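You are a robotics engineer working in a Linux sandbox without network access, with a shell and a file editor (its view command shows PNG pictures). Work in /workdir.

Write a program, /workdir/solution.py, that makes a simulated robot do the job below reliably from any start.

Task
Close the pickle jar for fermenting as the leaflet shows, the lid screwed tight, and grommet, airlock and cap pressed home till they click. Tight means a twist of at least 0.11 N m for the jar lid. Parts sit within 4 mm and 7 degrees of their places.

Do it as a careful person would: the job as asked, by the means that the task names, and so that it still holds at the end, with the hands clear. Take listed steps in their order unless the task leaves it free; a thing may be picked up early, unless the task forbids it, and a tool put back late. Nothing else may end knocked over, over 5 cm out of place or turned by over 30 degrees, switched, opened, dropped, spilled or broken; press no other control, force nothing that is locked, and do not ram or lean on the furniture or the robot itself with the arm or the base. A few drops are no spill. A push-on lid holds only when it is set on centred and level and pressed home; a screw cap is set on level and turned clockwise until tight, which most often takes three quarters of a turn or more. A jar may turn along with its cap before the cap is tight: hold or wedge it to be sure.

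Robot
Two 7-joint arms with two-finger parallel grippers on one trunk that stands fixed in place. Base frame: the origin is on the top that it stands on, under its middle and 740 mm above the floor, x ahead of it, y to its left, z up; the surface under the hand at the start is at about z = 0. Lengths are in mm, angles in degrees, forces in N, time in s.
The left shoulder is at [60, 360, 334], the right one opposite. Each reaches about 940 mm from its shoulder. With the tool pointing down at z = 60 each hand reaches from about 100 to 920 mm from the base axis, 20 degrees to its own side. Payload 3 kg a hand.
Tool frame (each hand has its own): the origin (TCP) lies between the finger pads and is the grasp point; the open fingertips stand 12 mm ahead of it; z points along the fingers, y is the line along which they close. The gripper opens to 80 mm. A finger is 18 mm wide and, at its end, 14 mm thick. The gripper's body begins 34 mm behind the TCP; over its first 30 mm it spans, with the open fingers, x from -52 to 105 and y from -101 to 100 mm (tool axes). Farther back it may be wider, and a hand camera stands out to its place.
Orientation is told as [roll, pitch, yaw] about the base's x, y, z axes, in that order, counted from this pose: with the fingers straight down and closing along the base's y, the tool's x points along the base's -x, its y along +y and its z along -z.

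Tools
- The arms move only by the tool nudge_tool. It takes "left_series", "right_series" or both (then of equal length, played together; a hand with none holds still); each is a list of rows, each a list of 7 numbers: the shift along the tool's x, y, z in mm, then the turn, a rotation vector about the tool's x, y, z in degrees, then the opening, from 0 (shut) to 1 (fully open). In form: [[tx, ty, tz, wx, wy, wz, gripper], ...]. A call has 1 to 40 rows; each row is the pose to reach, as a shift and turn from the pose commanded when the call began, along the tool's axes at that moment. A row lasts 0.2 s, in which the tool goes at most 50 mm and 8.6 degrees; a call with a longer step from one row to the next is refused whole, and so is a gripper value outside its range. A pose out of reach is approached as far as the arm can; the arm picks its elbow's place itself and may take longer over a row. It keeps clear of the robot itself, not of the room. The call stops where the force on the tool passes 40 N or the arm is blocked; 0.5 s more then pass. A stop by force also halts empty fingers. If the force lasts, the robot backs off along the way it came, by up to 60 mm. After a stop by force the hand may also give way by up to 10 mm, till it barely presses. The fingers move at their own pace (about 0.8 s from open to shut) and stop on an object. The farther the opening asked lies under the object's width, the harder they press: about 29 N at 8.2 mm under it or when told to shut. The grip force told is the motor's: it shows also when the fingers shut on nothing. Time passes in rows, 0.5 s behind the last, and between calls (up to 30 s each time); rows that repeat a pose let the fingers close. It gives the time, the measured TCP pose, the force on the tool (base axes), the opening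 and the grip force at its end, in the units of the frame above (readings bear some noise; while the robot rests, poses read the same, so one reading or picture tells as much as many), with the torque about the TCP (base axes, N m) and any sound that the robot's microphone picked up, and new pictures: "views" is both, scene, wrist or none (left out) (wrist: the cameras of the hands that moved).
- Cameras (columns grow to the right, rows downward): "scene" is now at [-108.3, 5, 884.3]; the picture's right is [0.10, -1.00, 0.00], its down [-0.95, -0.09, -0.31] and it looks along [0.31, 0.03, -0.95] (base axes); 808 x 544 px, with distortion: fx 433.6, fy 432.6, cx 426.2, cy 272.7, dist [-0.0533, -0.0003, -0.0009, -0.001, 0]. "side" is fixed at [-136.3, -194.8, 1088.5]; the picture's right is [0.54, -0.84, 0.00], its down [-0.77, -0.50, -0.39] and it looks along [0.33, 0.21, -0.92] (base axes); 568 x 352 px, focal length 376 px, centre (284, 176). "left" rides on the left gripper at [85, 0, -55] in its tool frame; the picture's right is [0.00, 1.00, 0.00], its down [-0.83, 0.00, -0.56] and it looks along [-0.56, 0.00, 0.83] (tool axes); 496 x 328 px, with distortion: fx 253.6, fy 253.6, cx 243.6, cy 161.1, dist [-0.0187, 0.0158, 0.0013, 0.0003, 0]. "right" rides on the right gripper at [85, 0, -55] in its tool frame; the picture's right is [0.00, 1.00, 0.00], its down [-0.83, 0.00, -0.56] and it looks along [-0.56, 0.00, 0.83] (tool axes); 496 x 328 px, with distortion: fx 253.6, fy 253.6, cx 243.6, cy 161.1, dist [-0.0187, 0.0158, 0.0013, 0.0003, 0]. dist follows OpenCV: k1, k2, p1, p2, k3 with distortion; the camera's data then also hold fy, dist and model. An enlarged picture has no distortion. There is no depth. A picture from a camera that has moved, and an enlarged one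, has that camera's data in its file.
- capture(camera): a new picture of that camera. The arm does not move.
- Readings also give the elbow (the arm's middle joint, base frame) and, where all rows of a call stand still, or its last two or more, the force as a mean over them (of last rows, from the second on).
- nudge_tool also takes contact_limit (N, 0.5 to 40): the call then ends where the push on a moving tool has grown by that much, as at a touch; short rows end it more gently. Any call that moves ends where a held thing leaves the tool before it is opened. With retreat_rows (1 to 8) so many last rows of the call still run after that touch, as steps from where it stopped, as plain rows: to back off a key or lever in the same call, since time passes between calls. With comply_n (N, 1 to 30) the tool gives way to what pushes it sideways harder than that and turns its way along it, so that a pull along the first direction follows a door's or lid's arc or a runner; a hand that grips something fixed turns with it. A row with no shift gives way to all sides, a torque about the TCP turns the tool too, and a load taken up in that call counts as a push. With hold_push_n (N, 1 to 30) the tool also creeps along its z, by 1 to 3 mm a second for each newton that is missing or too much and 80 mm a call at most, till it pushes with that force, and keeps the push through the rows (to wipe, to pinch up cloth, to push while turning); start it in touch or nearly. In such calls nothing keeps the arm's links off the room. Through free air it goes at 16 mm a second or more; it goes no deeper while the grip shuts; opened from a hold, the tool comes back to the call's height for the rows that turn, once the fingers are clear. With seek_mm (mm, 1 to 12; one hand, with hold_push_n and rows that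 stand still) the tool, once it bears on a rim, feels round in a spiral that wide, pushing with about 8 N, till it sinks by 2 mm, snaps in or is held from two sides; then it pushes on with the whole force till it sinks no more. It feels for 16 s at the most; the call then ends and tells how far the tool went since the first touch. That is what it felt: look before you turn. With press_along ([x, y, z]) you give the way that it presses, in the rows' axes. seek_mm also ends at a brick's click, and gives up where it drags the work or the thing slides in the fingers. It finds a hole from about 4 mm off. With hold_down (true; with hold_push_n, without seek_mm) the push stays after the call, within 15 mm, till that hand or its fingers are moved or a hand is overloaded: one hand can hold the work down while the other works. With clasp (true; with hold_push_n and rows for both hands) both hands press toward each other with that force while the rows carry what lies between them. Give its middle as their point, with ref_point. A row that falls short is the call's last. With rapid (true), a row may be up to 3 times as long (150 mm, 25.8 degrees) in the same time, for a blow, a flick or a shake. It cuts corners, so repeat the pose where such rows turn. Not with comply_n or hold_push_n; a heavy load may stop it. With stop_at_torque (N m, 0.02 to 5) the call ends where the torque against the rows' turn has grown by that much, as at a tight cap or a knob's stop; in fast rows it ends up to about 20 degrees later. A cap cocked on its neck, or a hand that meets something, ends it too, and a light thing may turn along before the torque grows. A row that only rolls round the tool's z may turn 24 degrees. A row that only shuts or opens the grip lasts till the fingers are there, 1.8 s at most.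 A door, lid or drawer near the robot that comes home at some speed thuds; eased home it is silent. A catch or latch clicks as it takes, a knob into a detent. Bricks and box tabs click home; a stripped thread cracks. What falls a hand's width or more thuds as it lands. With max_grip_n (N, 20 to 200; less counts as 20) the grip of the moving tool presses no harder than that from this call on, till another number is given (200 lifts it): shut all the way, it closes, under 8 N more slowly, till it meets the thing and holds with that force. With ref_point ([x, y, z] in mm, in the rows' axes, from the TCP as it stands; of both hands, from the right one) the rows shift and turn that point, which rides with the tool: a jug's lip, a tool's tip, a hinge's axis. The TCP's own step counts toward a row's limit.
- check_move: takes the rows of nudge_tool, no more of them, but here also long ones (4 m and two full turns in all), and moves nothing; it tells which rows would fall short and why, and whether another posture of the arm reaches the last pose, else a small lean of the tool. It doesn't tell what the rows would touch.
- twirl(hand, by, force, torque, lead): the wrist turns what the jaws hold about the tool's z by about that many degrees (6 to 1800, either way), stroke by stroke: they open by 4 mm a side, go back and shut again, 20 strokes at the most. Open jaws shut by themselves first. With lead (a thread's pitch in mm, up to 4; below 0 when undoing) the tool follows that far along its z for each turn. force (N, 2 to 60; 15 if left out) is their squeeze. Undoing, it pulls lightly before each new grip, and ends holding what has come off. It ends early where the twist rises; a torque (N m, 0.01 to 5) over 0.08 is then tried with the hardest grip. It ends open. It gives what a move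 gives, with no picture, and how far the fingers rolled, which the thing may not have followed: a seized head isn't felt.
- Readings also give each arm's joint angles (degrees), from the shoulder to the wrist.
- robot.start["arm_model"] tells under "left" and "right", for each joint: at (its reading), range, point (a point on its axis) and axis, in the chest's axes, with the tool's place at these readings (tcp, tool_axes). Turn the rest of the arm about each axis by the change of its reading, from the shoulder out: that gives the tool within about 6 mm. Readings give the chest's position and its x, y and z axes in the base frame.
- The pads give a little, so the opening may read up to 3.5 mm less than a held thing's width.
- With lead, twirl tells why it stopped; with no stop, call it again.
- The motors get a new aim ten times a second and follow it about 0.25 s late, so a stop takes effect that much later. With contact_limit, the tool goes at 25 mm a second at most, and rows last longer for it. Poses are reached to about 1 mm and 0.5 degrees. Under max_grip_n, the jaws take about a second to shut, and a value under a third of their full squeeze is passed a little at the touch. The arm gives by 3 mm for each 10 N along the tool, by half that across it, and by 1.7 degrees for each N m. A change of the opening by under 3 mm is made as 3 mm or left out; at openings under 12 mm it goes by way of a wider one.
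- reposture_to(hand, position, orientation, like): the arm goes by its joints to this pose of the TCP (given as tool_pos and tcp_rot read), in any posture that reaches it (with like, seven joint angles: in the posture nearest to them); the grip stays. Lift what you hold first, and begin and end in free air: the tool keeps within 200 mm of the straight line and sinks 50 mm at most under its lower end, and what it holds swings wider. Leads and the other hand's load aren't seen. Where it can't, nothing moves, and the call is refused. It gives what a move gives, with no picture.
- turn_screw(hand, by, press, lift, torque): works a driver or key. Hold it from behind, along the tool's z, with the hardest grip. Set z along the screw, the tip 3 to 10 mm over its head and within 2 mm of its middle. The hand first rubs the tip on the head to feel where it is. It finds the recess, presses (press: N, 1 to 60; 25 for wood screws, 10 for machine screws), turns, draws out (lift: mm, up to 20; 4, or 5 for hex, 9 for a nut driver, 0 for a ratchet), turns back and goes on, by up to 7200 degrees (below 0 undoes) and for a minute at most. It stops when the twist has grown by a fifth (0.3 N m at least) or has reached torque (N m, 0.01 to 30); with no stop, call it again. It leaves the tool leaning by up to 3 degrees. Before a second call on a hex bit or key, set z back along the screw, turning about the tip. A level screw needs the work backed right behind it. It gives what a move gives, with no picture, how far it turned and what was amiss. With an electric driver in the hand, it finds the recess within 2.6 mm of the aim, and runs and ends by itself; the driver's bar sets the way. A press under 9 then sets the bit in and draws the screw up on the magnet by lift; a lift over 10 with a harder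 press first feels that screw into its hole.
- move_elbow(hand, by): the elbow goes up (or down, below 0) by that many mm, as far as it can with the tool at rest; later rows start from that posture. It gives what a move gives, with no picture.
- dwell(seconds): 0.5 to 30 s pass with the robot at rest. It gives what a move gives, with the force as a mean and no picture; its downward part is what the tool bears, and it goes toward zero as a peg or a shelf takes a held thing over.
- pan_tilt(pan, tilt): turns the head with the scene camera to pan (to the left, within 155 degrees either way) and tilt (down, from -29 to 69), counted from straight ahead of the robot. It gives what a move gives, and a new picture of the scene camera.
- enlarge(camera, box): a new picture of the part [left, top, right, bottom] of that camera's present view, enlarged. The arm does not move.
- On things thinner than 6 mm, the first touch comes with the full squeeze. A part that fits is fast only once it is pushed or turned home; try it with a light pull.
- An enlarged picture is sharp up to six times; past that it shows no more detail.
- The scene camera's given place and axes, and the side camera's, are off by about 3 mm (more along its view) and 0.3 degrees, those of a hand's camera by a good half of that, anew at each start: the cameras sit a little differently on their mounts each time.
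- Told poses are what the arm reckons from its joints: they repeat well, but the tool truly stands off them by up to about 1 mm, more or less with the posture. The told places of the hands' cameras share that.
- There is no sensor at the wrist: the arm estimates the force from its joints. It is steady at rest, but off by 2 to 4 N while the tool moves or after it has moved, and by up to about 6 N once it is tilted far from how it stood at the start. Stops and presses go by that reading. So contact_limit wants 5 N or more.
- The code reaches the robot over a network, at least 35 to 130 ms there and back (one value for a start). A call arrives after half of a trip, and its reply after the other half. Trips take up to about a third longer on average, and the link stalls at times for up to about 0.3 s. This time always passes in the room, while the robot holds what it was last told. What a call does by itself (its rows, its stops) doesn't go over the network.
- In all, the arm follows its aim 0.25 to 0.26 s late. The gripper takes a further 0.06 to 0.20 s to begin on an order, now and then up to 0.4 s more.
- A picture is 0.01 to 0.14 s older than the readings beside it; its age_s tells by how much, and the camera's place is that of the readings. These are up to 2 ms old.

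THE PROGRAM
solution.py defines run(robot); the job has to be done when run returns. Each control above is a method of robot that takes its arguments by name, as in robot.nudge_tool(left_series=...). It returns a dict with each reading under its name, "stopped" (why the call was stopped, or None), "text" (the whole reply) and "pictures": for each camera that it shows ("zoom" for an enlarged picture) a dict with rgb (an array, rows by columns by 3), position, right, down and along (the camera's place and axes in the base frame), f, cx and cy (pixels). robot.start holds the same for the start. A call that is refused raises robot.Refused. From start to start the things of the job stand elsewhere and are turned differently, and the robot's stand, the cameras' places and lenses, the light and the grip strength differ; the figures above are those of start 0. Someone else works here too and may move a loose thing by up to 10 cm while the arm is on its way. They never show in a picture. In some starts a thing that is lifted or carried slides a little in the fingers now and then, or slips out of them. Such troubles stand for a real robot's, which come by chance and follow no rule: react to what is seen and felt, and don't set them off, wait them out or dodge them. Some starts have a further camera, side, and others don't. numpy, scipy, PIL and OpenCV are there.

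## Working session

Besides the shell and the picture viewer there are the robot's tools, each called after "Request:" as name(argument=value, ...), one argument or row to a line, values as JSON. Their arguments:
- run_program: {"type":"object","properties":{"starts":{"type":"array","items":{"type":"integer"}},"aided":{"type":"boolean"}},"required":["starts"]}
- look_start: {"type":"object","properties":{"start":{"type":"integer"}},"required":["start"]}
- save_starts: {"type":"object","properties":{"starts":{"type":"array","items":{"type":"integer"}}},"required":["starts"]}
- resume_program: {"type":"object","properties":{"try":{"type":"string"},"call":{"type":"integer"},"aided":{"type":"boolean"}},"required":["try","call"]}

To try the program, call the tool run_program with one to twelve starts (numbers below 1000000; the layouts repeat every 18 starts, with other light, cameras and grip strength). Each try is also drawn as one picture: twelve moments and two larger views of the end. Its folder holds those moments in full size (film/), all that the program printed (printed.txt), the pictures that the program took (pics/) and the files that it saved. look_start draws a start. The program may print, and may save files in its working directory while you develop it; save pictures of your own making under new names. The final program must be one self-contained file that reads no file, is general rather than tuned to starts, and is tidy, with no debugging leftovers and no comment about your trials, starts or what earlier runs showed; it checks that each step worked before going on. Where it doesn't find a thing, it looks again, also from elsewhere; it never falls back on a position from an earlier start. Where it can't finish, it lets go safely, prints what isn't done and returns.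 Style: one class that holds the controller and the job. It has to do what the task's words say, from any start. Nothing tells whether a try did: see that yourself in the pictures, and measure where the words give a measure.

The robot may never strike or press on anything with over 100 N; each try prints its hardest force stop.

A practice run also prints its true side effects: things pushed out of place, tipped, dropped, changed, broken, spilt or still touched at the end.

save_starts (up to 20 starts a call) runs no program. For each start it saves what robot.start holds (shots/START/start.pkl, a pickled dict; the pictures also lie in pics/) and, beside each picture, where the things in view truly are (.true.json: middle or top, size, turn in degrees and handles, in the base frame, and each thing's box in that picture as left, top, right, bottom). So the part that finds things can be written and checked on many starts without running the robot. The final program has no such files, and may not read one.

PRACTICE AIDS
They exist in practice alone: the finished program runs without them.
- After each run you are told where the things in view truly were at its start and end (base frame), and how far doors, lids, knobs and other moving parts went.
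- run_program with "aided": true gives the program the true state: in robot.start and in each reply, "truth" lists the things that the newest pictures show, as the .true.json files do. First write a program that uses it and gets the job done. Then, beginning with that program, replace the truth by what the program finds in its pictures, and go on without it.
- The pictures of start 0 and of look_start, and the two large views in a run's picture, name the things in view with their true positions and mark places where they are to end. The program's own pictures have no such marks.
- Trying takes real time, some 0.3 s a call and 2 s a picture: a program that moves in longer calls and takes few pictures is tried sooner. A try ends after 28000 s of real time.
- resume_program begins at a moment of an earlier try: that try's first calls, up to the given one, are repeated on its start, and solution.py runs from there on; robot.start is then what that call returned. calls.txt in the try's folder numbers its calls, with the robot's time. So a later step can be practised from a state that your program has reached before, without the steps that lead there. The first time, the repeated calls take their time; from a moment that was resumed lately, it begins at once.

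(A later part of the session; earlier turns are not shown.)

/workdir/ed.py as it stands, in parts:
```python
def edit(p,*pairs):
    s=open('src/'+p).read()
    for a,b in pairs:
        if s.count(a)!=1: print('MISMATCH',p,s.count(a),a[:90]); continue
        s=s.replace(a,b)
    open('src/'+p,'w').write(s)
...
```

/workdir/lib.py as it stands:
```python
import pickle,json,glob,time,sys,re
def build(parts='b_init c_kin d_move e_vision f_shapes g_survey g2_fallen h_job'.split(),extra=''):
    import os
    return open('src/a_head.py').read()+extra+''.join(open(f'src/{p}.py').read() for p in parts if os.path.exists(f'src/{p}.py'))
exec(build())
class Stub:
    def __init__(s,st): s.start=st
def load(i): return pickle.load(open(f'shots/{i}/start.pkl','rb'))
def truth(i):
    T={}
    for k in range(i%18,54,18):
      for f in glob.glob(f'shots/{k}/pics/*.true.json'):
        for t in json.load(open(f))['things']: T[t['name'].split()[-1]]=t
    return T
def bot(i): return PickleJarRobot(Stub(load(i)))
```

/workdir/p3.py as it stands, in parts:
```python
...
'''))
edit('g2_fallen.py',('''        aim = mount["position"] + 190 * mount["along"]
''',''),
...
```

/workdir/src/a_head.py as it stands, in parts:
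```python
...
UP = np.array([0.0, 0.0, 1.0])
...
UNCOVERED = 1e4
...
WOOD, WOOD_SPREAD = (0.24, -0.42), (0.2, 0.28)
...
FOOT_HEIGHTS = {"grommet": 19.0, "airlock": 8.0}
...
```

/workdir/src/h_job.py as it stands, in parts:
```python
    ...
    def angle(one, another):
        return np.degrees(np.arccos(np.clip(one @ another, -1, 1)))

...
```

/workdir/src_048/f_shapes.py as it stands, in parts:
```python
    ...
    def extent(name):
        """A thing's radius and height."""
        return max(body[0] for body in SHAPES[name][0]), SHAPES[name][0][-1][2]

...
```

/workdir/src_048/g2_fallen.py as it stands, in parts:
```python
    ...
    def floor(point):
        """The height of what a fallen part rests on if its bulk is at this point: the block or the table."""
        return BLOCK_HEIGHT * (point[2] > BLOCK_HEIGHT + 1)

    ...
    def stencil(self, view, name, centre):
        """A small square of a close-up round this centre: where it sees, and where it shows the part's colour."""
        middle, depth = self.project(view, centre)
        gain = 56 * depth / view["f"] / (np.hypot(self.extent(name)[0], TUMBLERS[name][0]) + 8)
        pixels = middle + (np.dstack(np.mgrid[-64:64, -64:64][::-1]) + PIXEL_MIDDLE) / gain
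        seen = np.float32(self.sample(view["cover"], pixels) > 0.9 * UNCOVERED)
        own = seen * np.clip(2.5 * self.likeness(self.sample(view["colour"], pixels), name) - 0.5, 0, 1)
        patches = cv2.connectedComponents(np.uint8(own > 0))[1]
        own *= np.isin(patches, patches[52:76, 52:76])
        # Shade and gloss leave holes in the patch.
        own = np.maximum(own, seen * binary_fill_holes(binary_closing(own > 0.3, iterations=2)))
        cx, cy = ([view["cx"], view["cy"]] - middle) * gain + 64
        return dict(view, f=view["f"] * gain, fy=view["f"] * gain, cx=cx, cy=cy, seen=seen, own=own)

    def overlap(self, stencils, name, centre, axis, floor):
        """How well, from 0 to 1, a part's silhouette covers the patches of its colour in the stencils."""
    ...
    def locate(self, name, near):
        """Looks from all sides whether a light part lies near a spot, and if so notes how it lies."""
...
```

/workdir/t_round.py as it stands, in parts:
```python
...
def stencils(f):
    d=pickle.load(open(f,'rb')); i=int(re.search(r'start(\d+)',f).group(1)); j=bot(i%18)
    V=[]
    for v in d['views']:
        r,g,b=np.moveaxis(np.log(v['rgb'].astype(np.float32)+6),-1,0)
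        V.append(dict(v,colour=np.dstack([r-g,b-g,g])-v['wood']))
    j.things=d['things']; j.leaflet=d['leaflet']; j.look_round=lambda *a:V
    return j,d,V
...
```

```bash
cd /workdir && grep -h "SIL" runs/050_start104/log.txt runs/050_start118/log.txt runs/050_start116/log.txt | cut -c1-120; cat t_round.py
```

```text
   SIL102 bell 4 views [445.0, -237.5, 16.0] [445.9, -236.0, 11.5] tilt 89 q 0.66
   SIL107 bell 4 views [445.0, -235.0, 11.0] [445.9, -235.4, 11.4] tilt 89 q 0.44
   SIL117 bell 4 views [445.0, -235.0, 12.0] [445.6, -235.8, 11.2] tilt 89 q 0.43
   SIL122 bell 4 views [445.0, -235.0, 12.0] [445.7, -236.1, 10.9] tilt 92 q 0.43
   SIL134 bell 4 views [445.0, -235.0, 12.0] [445.5, -235.7, 11.2] tilt 91 q 0.43
   SIL139 bell 4 views [445.0, -235.0, 12.0] [446.1, -235.7, 11.1] tilt 89 q 0.43
   SIL153 bell 4 views [445.0, -237.5, 12.0] [445.6, -236.0, 11.0] tilt 88 q 0.43
   SIL158 bell 4 views [445.0, -237.5, 12.0] [445.9, -235.7, 11.1] tilt 89 q 0.42
   SIL172 bell 4 views [445.0, -237.5, 12.0] [445.8, -235.8, 11.4] tilt 89 q 0.40
   SIL177 bell 4 views [445.0, -237.5, 12.0] [445.8, -236.4, 11.1] tilt 91 q 0.39
   SIL191 bell 4 views [447.5, -242.5, 12.0] [445.8, -236.6, 10.9] tilt 91 q 0.91
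   SIL203 bell 4 views [438.0, -200.6, 29.5] [438.9, -199.5, 21.9] tilt 1 q 0.86
   SIL111 bell 4 views [250.0, 122.5, 12.0] [248.8, 115.4, 11.0] tilt 90 q 0.78
   SIL116 bell 4 views [252.5, 122.5, 11.5] [249.4, 115.4, 11.4] tilt 90 q 0.86
   SIL128 bell 4 views [324.1, -346.0, 11.7] [320.4, -348.0, 10.4] tilt 91 q 0.92
   SIL140 bell 4 views [239.9, 222.4, 24.5] [239.9, 222.5, 22.2] tilt 179 q 0.96
   SIL155 bell 4 views [240.0, 222.5, 26.0] [240.2, 222.1, 22.5] tilt 1 q 0.95
   SIL085 bell 4 views [450.0, -5.0, 23.5] [449.5, -3.8, 21.6] tilt 0 q 0.95
   SIL111 cap 4 views [420.0, -37.5, 7.0] [420.4, -40.6, 6.4] tilt 1 q 0.97
   SIL123 cap 4 views [418.5, -6.0, 31.9] [417.9, -3.3, 18.9] tilt 88 q 0.75
   SIL133 cap 4 views [420.0, -7.5, 31.5] [417.9, -3.2, 19.3] tilt 88 q 0.96
from lib import *
import cv2
def stencils(f):
    d=pickle.load(open(f,'rb')); i=int(re.search(r'start(\d+)',f).group(1)); j=bot(i%18)
    V=[]
    for v in d['views']:
        r,g,b=np.moveaxis(np.log(v['rgb'].astype(np.float32)+6),-1,0)
        V.append(dict(v,colour=np.dstack([r-g,b-g,g])-v['wood']))
    j.things=d['things']; j.leaflet=d['leaflet']; j.look_round=lambda *a:V
    return j,d,V
if __name__=='__main__':
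    rows=[]
    for f in sys.argv[1:]:
        j,d,V=stencils(f); n=d['name']; c=np.array(d['truth'][n]['centre'],float); row=[]; c=c if np.linalg.norm((c-d['spot'])[:2])<45 else j.densest(V,n,d['spot'])
        for v in V:
            s=j.stencil(v,n,c); mid,depth=j.project(v,c); gain=s['f']/v['f']
            px=mid+(np.dstack(np.mgrid[-64:64,-64:64][::-1])+.5)/gain
            row+=[j.sample(v['rgb'],px),np.uint8(np.dstack([s['own']*255,s['own']*255,s['seen']*90]))]
        row+=[row[0]*0]*(8-len(row)); rows.append(np.hstack(row))
    cv2.imwrite('v/a.png',cv2.resize(np.vstack(rows),None,fx=1.4,fy=1.4)[...,::-1])
```

```bash
cd /workdir && ls runs/050_start104/round* | head -3; python3 t_round.py runs/050_start104/round102_bell.pkl runs/050_start104/round107_bell.pkl runs/050_start104/round191_bell.pkl runs/050_start118/round111_bell.pkl runs/050_start116/round123_cap.pkl runs/050_start103/round099_airlock.pkl runs/050_start103/round119_airlock.pkl
```

```text
runs/050_start104/round102_bell.pkl
runs/050_start104/round107_bell.pkl
runs/050_start104/round117_bell.pkl
```

View /workdir/v/a.png

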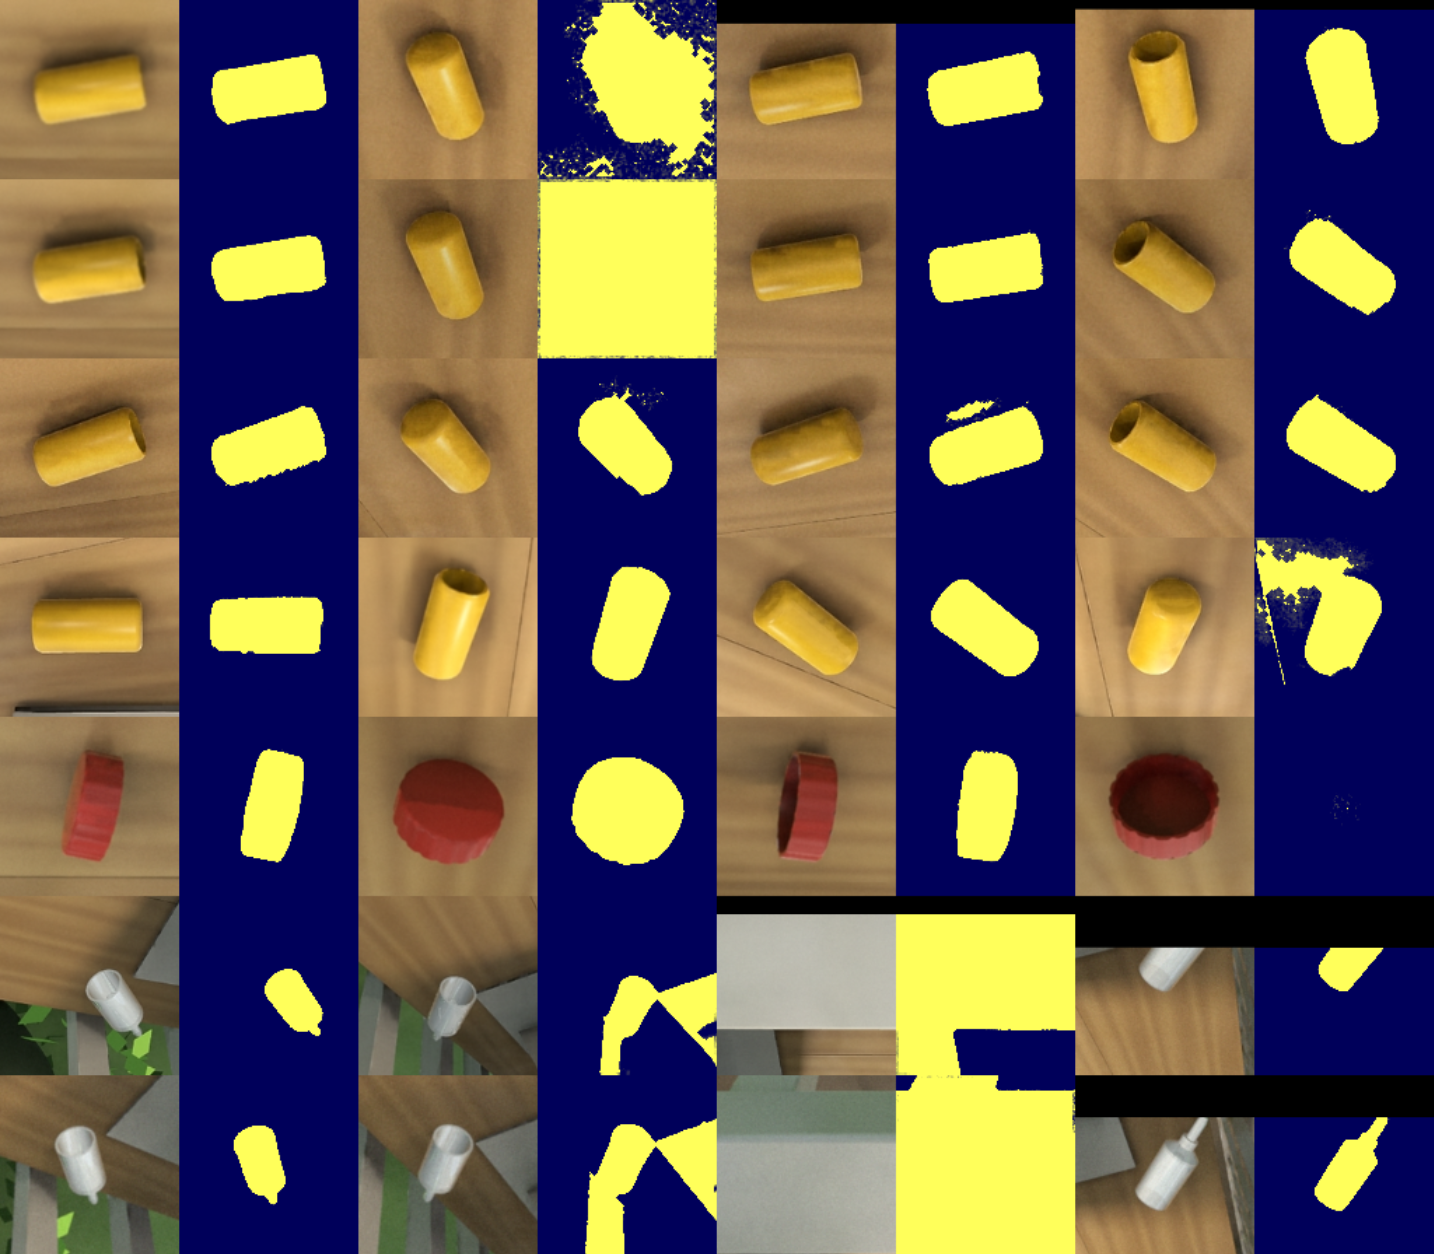

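```bash
cd /workdir && cat t_loc2.py; ls runs/*/round*.pkl | wc -l; ls runs/*/round*.pkl | cut -d/ -f2 | cut -c1-3 | sort | uniq -c
```

```text
from t_round import *
from multiprocessing import Pool
def one(f):
    j,d,V=stencils(f); n=d['name']; t=d['truth'][n]; c=np.array(t['centre'])
    fs=j.fit_silhouette; Q=[0]
    def g(*a): o=fs(*a); Q[0]=o[2]; return o
    j.fit_silhouette=g
    ok=j.locate(n,d['spot']); near=np.linalg.norm((c-d['spot'])[:2])<45
    if not near: return '%s %s FAR %s q%.2f'%(f[5:16],n,ok,Q[0])
    if not ok: return '%s %s true %d MISSED q%.2f'%(f[5:16],n,t['tilt'],Q[0])
    a=j.angle(j.things[n][1],UP); e=np.linalg.norm(j.things[n][0]+j.things[n][1]*j.extent(n)[1]/2-c)
    return '%s %s true %d got %.0f e%.1f q%.2f %s'%(f[5:16],n,t['tilt'],a,e,Q[0],'BAD' if abs(a-t['tilt'])>12 or e>4 else '')
if __name__=='__main__':
    R=Pool(4).map(one,sorted(glob.glob('runs/*/round*.pkl')),1); open(sys.argv[1],'w').write('\n'.join(R)+'\n')
219
     64 021
     19 022
     21 034
     10 042
     23 046
     19 048
     63 050
```

```bash
cd /workdir && cat > t_loc3.py <<'E'
from t_round import *
from multiprocessing import Pool
LOCAL=int(sys.argv[2])
def one(f):
    j,d,V=stencils(f); n=d['name']; t=d['truth'][n]; c=np.array(t['centre'])
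    if LOCAL:
        for v in V:
            col=v['colour']+v['wood']; w=(np.abs(col[...,:2]-WOOD)<WOOD_SPREAD).all(-1)&(v['cover']>0.9*UNCOVERED)
            if w.mean()>0.15: v['colour']=col-np.median(col[w],axis=0)
    fs=j.fit_silhouette; Q=[0,[]]
    def g(views,name,centre):
        o=fs(views,name,centre); Q[0]=o[2]; fl=j.floor(centre)*(name in FOOT_HEIGHTS)
        Q[1]=[round(float(j.overlap([j.stencil(v,name,centre)],name,o[0],o[1],fl)),2) for v in views]; return o[0],o[1],1
    j.fit_silhouette=g
    ok=j.locate(n,d['spot']); near=np.linalg.norm((c-d['spot'])[:2])<60
    if not ok: return (f,n,near,0,[],99,99)
    a=j.angle(j.things[n][1],UP); e=np.linalg.norm(j.things[n][0]+j.things[n][1]*j.extent(n)[1]/2-c)
    return (f,n,near,Q[0],Q[1],e,abs(a-t['tilt']))
if __name__=='__main__':
    R=Pool(2).map(one,sorted(glob.glob('runs/*/round*.pkl')),1); pickle.dump(R,open(sys.argv[1],'wb'))
E
export OMP_NUM_THREADS=1 OPENBLAS_NUM_THREADS=1; time python3 t_loc3.py loc_a.pkl 0; cat > /tmp/e4.py <<'E'
from ed import *
edit('g2_fallen.py',('''        patches = cv2.connectedComponents(np.uint8(own > 0))[1]
        own *= np.isin(patches, patches[52:76, 52:76])
        # Shade and gloss leave holes in the patch.
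        own = np.maximum(own, seen * binary_fill_holes(binary_closing(own > 0.3, iterations=2)))
''','''        # Shade and gloss leave holes in the patch.
        own = np.maximum(own, seen * binary_fill_holes(binary_closing(own > 0.3, iterations=2)))
        patches = cv2.connectedComponents(np.uint8(own > 0))[1]
        own *= np.isin(patches, patches[52:76, 52:76])
'''))
E
PYTHONPATH=. python3 /tmp/e4.py;  time python3 t_loc3.py loc_b.pkl 1
```

```text
real	3m7.811s
user	5m31.415s
sys	0m2.829s

real	3m13.243s
user	5m38.073s
sys	0m2.404s
```

```bash
cd /workdir && python3 - <<'E'
import pickle,numpy as np
A,B=(pickle.load(open(f,'rb')) for f in('loc_a.pkl','loc_b.pkl'))
for nm,R in(('a',A),('b',B)):
    good=[r for r in R if r[5]<4.5 and r[6]<13]; bad=[r for r in R if r not in good]
    print(nm,len(good),'good;',len([r for r in bad if r[2]]),'near but wrong;',len([r for r in bad if not r[2]]),'far')
    for label,q in(('sum',lambda r:r[3]),('med',lambda r:np.median(r[4]) if r[4] else 0)):
        print('  ',label,'good lowest',np.sort([q(r) for r in good])[:10].round(2),'bad highest',np.sort([q(r) for r in bad])[::-1][:10].round(2))
for a,b in zip(A,B):
    g=b[5]<4.5 and b[6]<13
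    if (g and b[3]<0.8) or (not g and (b[2] or b[3]>0.55)): print(b[0][5:],b[2],'%.2f>%.2f'%(a[3],b[3]),b[4],'e%.0f>%.0f a%.0f>%.0f'%(a[5],b[5],a[6],b[6]))
E
```

```text
a 158 good; 13 near but wrong; 48 far
   sum good lowest [0.29 0.39 0.4  0.42 0.43 0.43 0.43 0.43 0.43 0.44] bad highest [0.76 0.76 0.6  0.59 0.52 0.49 0.44 0.35 0.34 0.32]
   med good lowest [0.26 0.62 0.74 0.84 0.85 0.86 0.86 0.86 0.87 0.87] bad highest [0.74 0.72 0.66 0.59 0.57 0.51 0.5  0.48 0.44 0.42]
b 157 good; 15 near but wrong; 47 far
   sum good lowest [0.3  0.35 0.53 0.82 0.86 0.86 0.87 0.88 0.89 0.89] bad highest [0.93 0.86 0.75 0.75 0.63 0.6  0.59 0.49 0.44 0.34]
   med good lowest [0.25 0.38 0.56 0.88 0.88 0.88 0.89 0.9  0.9  0.9 ] bad highest [0.92 0.86 0.7  0.69 0.65 0.62 0.6  0.57 0.52 0.45]
021_start53/round115_grommet.pkl True 0.91>0.86 [0.85, 0.89, 0.84, 0.86] e1>2 a1>90
021_start58/round135_bell.pkl True 0.00>0.00 [] e99>99 a99>99
021_start58/round144_bell.pkl True 0.00>0.00 [] e99>99 a99>99
021_start58/round156_bell.pkl True 0.00>0.00 [] e99>99 a99>99
021_start58/round171_bell.pkl True 0.00>0.00 [] e99>99 a99>99
021_start59/round091_airlock.pkl True 0.00>0.00 [] e99>99 a99>99
021_start59/round102_airlock.pkl True 0.00>0.00 [] e99>99 a99>99
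021_start59/round116_airlock.pkl True 0.00>0.00 [] e99>99 a99>99
021_start59/round132_airlock.pkl True 0.00>0.00 [] e99>99 a99>99
021_start61/round060_grommet.pkl True 0.93>0.93 [0.9, 0.88, 0.94, 0.96] e2>20 a0>0
022_start22/round071_airlock.pkl True 0.00>0.00 [0.0, 0.0, 0.0] e78>78 a17>17
022_start22/round085_airlock.pkl True 0.00>0.00 [0.0, 0.0] e69>69 a17>17
022_start22/round103_airlock.pkl True 0.00>0.00 [0.0, 0.0, 0.0] e79>79 a17>17
022_start22/round124_airlock.pkl True 0.00>0.00 [0.0, 0.0, 0.0] e76>76 a17>17
034_start44/round153_cap.pkl False 0.76>0.75 [0.69, 0.91, 0.7] e691>691 a158>156
034_start44/round180_cap.pkl False 0.76>0.75 [0.69, 0.9, 0.69] e691>691 a157>157
046_start80/round079_airlock.pkl False 0.60>0.60 [0.67, 0.55, 0.6, 0.54] e482>481 a85>82
046_start80/round084_airlock.pkl False 0.59>0.59 [0.64, 0.59, 0.61, 0.52] e480>480 a85>83
046_start81/round156_airlock.pkl False 0.52>0.63 [0.78, 0.53, 0.62, 0.62] e494>494 a82>80
050_start103/round119_airlock.pkl True 0.32>0.34 [0.0, 0.51, 0.17, 0.94] e6>5 a7>7
050_start103/round173_airlock.pkl False 0.35>0.35 [0.0, 0.56, 0.21, 0.87] e12>4 a20>4
050_start103/round195_airlock.pkl False 0.29>0.30 [0.0, 0.34, 0.16, 0.96] e2>4 a2>5
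050_start103/round200_airlock.pkl False 0.61>0.53 [0.0, 0.3, 0.82, 0.95] e2>2 a2>1
```

```bash
cd /workdir && wc -l src/*.py && cat src/a_head.py src/b_init.py
```

```text
  138 src/a_head.py
   36 src/b_init.py
  207 src/c_kin.py
  141 src/d_move.py
   86 src/e_vision.py
  103 src/f_shapes.py
  126 src/g2_fallen.py
  298 src/g_survey.py
  521 src/h_job.py
 1656 total
"""Closes a pickle jar for fermenting: press, weight, lid, grommet, airlock, bell and cap."""
from collections import namedtuple
from contextlib import suppress
from itertools import product

import cv2
import numpy as np
from scipy.ndimage import binary_closing, binary_fill_holes, gaussian_filter
from scipy.optimize import minimize
from scipy.spatial.transform import Rotation

HANDS = ("left", "right")
UP = np.array([0.0, 0.0, 1.0])
TOOL_DOWN = np.diag([-1.0, 1.0, -1.0])
MIRROR = {"right": np.array([1.0, 1.0, 1.0]), "left": np.array([1.0, -1.0, 1.0])}

# The right arm's links (offset, length, twist); the left arm is its mirror image.
LINKS = [(0, 0, 0), (0, 0, -90), (0, 316, 90), (82.5, 0, 90), (-82.5, 384, -90), (0, 0, 90), (88, 0, 90)]
JOINT_SIGN = np.array([1, 1, 1, -1, 1, -1, 1])
JOINT_ZERO = np.array([0, 0, 0, 0, 0, 180, 0])
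WRIST_TO_TCP = 207.0

# The arm's bulk as capsules: frame (0 base, 1 to 7 links, 8 tool), two ends, radius.
ARM_BULK = [
    (0, (0, 0, -303), (0, 0, -223), 72), (0, (-85, 0, -278), (0, 0, -263), 65),
    (0, (-120, -60, -323), (20, -40, -323), 35), (0, (-120, 60, -323), (20, 40, -323), 35),
    (1, (0, 0, -190), (0, 0, -130), 58), (1, (0, 0, -130), (0, -65, -10), 56), (1, (0, -75, 0), (0, 0, 0), 58),
    (2, (0, 0, 0), (0, 0, 75), 58), (2, (0, -10, 65), (0, -130, 0), 56), (2, (0, -130, 0), (0, -190, 0), 57),
    (3, (0, 0, -120), (0, 0, -70), 57), (3, (0, 0, -70), (82, 55, 0), 54), (3, (82, 0, 0), (82, 60, 0), 54),
    (4, (0, 0, 0), (0, 0, 60), 54), (4, (0, 0, 55), (-82, 70, 0), 54), (4, (-82, 70, 0), (-82, 120, 0), 57),
    (5, (0, 0, -260), (0, 0, -215), 57), (5, (0, 20, -210), (0, 75, -140), 38),
    (5, (0, 75, -140), (0, 95, -30), 34), (5, (0, 20, 0), (0, 82, 0), 50),
    (6, (0, 0, -10), (0, 0, 15), 48), (6, (0, 0, 10), (88, 0, 0), 46), (6, (88, 40, 0), (88, -25, 0), 47),
    (7, (0, 0, 55), (0, 0, 85), 45),
    (8, (0, -75, -85), (0, 75, -85), 30), (8, (0, -80, -58), (0, 80, -58), 24),
    (8, (30, 0, -100), (90, 0, -68), 13), (8, (102, -8, -68), (102, 8, -68), 7), (8, (95, -8, -55), (95, 8, -55), 7),
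    (8, (82, -8, -63), (82, 8, -63), 7), (8, (-45, -9, -49), (-45, 9, -49), 7), (8, (-31, -7, -45), (-31, 7, -45), 10),
    (8, (-33, -4, -63), (-33, 4, -63), 13),
]
FOOT_KEEP_OUT = (105.0, 190.0)
KEEP_OUT = (10, 14, 22, 20, 20, 20, 20, 20, 20)
MAST_BULK = [((0, 0, 0), (0, 0, 40), 48), ((30, 0, 95), (-90, 0, 95), 30), ((0, 0, 100), (-160, 0, 880), 22),
             ((-160, 0, 890), (-115, 0, 890), 70)]
PARKED = (-12.0, 0.0, 62.0, 0.0, 130.0, 0.0)
PARK_HEADINGS = (20.0, 50.0, 80.0, 110.0)
FULL_OPENING = 80.0
AMPLE = 25.0
LIFT = 26.0
TRAVEL_HEIGHT = 400.0
REAR_LIMIT, RAILINGS, RAILING_HEIGHT = -190.0, (-160.0, 655.0), 260.0
LEAST_BEND = 35.0
# How far the way up from a pose may lead sideways, in x and y.
SLANTS = [(0, 0), (110, 0), (0, 110), (0, -110), (-80, 0), (60, 60), (60, -60), (-45, 60), (-45, -60)]
POSTURE_DOUBT = 12.0

# Edges of a finger's pad in the tool's frame, y counted from the pad's face.
FINGER_EDGES = [((10.2, 8.5, -6), (10.2, 8.5, 8)), ((9.5, 7.2, -6.9), (-6.5, 7.2, -6.9))]
PIXEL_MIDDLE = 0.5
UNCOVERED = 1e4
FAINT_EDGE = 0.12
TRUST = 0.08

FINGER_BOXES = [((-10, -1, -8), (11, 15, 11)), ((-11, 6, -40), (12, 45, -8))]
# Each thing as a stack of cylinders (radius, from, to) and the further circles (radius, height) that show on it.
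SHAPES = {
    "jar": ([(49, 0, 12), (46.8, 12, 136), (40.75, 150, 170)],
            [(37.25, 170), (42, 163.5), (42.2, 160.5), (43.25, 121), (8.9, 121)]),
    "press": ([(34.9, 0.8, 3.3), (6.3, 3.3, 39.4)], []),
    "weight": ([(32.6, 1.3, 13.6), (13, 13.6, 28.4)], [(7.3, 29.1)]),
    "lid": ([(45.1, 1.6, 16.3), (20.8, 16.3, 34.3)], [(7.3, 34.8)]),
    "grommet": ([(6.6, 0.4, 9), (11.4, 9, 18.4)], [(5.5, 18)]),
    "airlock": ([(3.7, 1.5, 19), (6.7, 19, 25), (16, 32.4, 82)], [(14, 81.8)]),
    "bell": ([(10.8, 2, 41.5)], [(9, 43)]),
    "cap": ([(18.7, 0, 13)], []),
    "block": ([(60, 0, 28)], []),
}
LEAFLET = (420.0, 193.0, 265.0)
WOOD, WOOD_SPREAD = (0.24, -0.42), (0.2, 0.28)
# Colours relative to the wood (log red/green, log blue/green, log green) and how widely they vary.
COLOURS = {
    "wood": ((0, 0, 0), (0.06, 0.09, 0.45)),
    "leaflet": ((-0.19, 0.3, 0.2), (0.08, 0.1, 0.35)),
    "jar": ((-0.31, -0.1, -0.21), (0.12, 0.18, 0.35)),
    "lid": ((-0.18, 0.29, 0.46), (0.07, 0.1, 0.25)),
    "weight": ((-0.34, 0.47, -0.05), (0.09, 0.11, 0.3)),
    "press": ((-0.39, -0.35, -0.07), (0.13, 0.2, 0.4)),
    "cap": ((0.77, 0.25, -0.68), (0.28, 0.22, 0.4)),
    "bell": ((0.01, -0.72, 0.12), (0.11, 0.28, 0.45)),
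    "grommet": ((-0.14, 0.31, -1.3), (0.16, 0.2, 0.4)),
    "airlock": ((-0.19, 0.32, 0.3), (0.08, 0.1, 0.3)),
}
# The radius of each thing where it lies ready, and heights above the table at which it is that wide.
SLICES = {"jar": (44, (100, 135)), "lid": (45, (14,)), "weight": (33, (12,)), "press": (35, (3,)),
          "cap": (19, (9,)), "bell": (11, (10, 36)), "grommet": (11, (34,)), "airlock": (16, (48, 84))}
FOOT_HEIGHTS = {"grommet": 19.0, "airlock": 8.0}
BLOCK_HEIGHT = 28.0
# The light parts, which may fall any way up: how far from the foot their bulk lies, and where they are then gripped.
TUMBLERS = {"grommet": (11.5, 13.7), "airlock": (54.0, 64.0), "bell": (22.0, 35.0), "cap": (6.5, 6.5)}
HOLLOW, MOUTH_SHADE = ("bell", "cap"), -0.1
TABLE_MIDDLE, TABLE_SPANS = (240.0, 0.0), (400.0, 680.0)
LOOKOUTS = [(230, -230, 560), (230, 230, 560), (450, 260, 560), (450, -260, 560), (30, -190, 600), (330, 0, 560),
            (300, 480, 560)]
CAMERA_PITCH = 34.0
SIGHTED, JAR_SIGHTED, FITS, GLASS_FITS = 0.4, 0.24, 0.27, 0.18
# How well a fallen part's silhouette has to match, at first and in the last attempts, and what counts of its hidden part.
OVERLAPS, UNSEEN = (0.79, 0.65), 0.06
LEAFLET_RANGE, LEAFLET_SIGHTED = 560.0, 0.6
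SLIDE, RAISE = np.eye(6)[:2], np.eye(6)[2:3]

LIGHT_SQUEEZE, FULL_SQUEEZE = 20, 200
# The parts in the leaflet's order: what each goes onto, the height of its foot once it is home, how far above that
# it may stop when lowered lightly, how high above its foot it is gripped, its width there, how far the fingers
# open to take it and by how much to release it, how hard they may squeeze it and how far the tool may slant.
Part = namedtuple("Part", "base seat leeway grasp width opening release squeeze slant")
PARTS = {
    "press": Part("jar", 125.0, 5.0, 33.0, 12.5, 36.0, 10.0, FULL_SQUEEZE, 8),
    "weight": Part("press", 128.0, 5.0, 28.0, 25.6, 46.0, 6.0, FULL_SQUEEZE, 8),
    "lid": Part("jar", 157.0, 3.5, 31.0, 41.1, 64.0, 10.0, FULL_SQUEEZE, 8),
    "grommet": Part("lid", 182.0, 12.0, 24.0, 17.5, 42.0, 16.0, LIGHT_SQUEEZE, 52),
    "airlock": Part("grommet", 181.5, 12.0, 68.0, 31.0, 52.0, 10.0, FULL_SQUEEZE, 60),
    "bell": Part("airlock", 217.5, 8.0, 43.0, 21.4, 42.0, 10.0, LIGHT_SQUEEZE, 8),
    "cap": Part("airlock", 253.0, 5.0, 14.0, 36.9, 58.0, 10.0, LIGHT_SQUEEZE, 52),
}
PUSH_FITS = ("grommet", "airlock", "cap")
# The heights at which the mounted cap, and the airlock below it, are gripped for a light pull.
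TUG_HEIGHTS = {"airlock": 243.0, "cap": 267.5}
# Tilts of the tool, offsets from a part's axis and steps of yaw, from the plainest to those for the tightest corners.
GRASP_TIERS = [((0,), (0,), 10), ((-15, 15), (0,), 10), ((-24, -32, 30, 45), (0, 4), 10),
               ((-32, -35, -38, -41, -45, 55, 62), (4, 7), 5)]
FALLEN_TIERS = [(range(-55, 56, 5), (0,), 10)]
STANDING_LEANS, LYING_LEANS = (0, 6, 12), (90, 95, 100, 105, 110, 75, 60)
ATTEMPTS = 8
ARM_GIVE = 0.3
FULL_PUSH = 36.0
LID_THREAD = 6.0
OFF_CENTRE = 2.4
FEELING = np.array([(0, 0), (1.8, 0), (-1.8, 0), (0, 1.5), (0, -1.5)])
STROKE, STROKE_PUSH, SIDE_PUSH, TIGHT_TORQUE = 150.0, 18.0, 2.5, 0.3


class PickleJarRobot:
    """The controller of both arms and the job."""

    def __init__(self, robot):
        self.robot = robot
        self.reading = robot.start
        model = robot.start["arm_model"]["right"]
        self.shoulder = np.add(robot.start["chest position"], model["point"][0])
        self.joint_range = np.array(model["range"])
        rows = [(frame, self.beads(start, end, radius)) for frame, start, end, radius in ARM_BULK]
        self.balls = np.vstack([balls for _, balls in rows])
        self.ball_frame = np.concatenate([[frame] * len(balls) for frame, balls in rows])
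        self.mast = np.vstack([self.beads(*capsule) for capsule in MAST_BULK])
        self.parked = dict.fromkeys(HANDS)
        self.opening = dict.fromkeys(HANDS, FULL_OPENING)
        self.way_back = {hand: [] for hand in HANDS}
        self.dead_ends = {hand: [] for hand in HANDS}
        self.attempt = 0
        self.clicked = False
        self.doubts = 0
        self.things = {}
        self.leaflet = None
        self.rear = RAILINGS[0]
        self.mounts = {}
        self.views = []
        self.held = None
        self.stray = None
        self.lost_over_jar = None
        self.stack = []
        self.done = []

    @staticmethod
    def other(hand):
        return HANDS[1 - HANDS.index(hand)]
```

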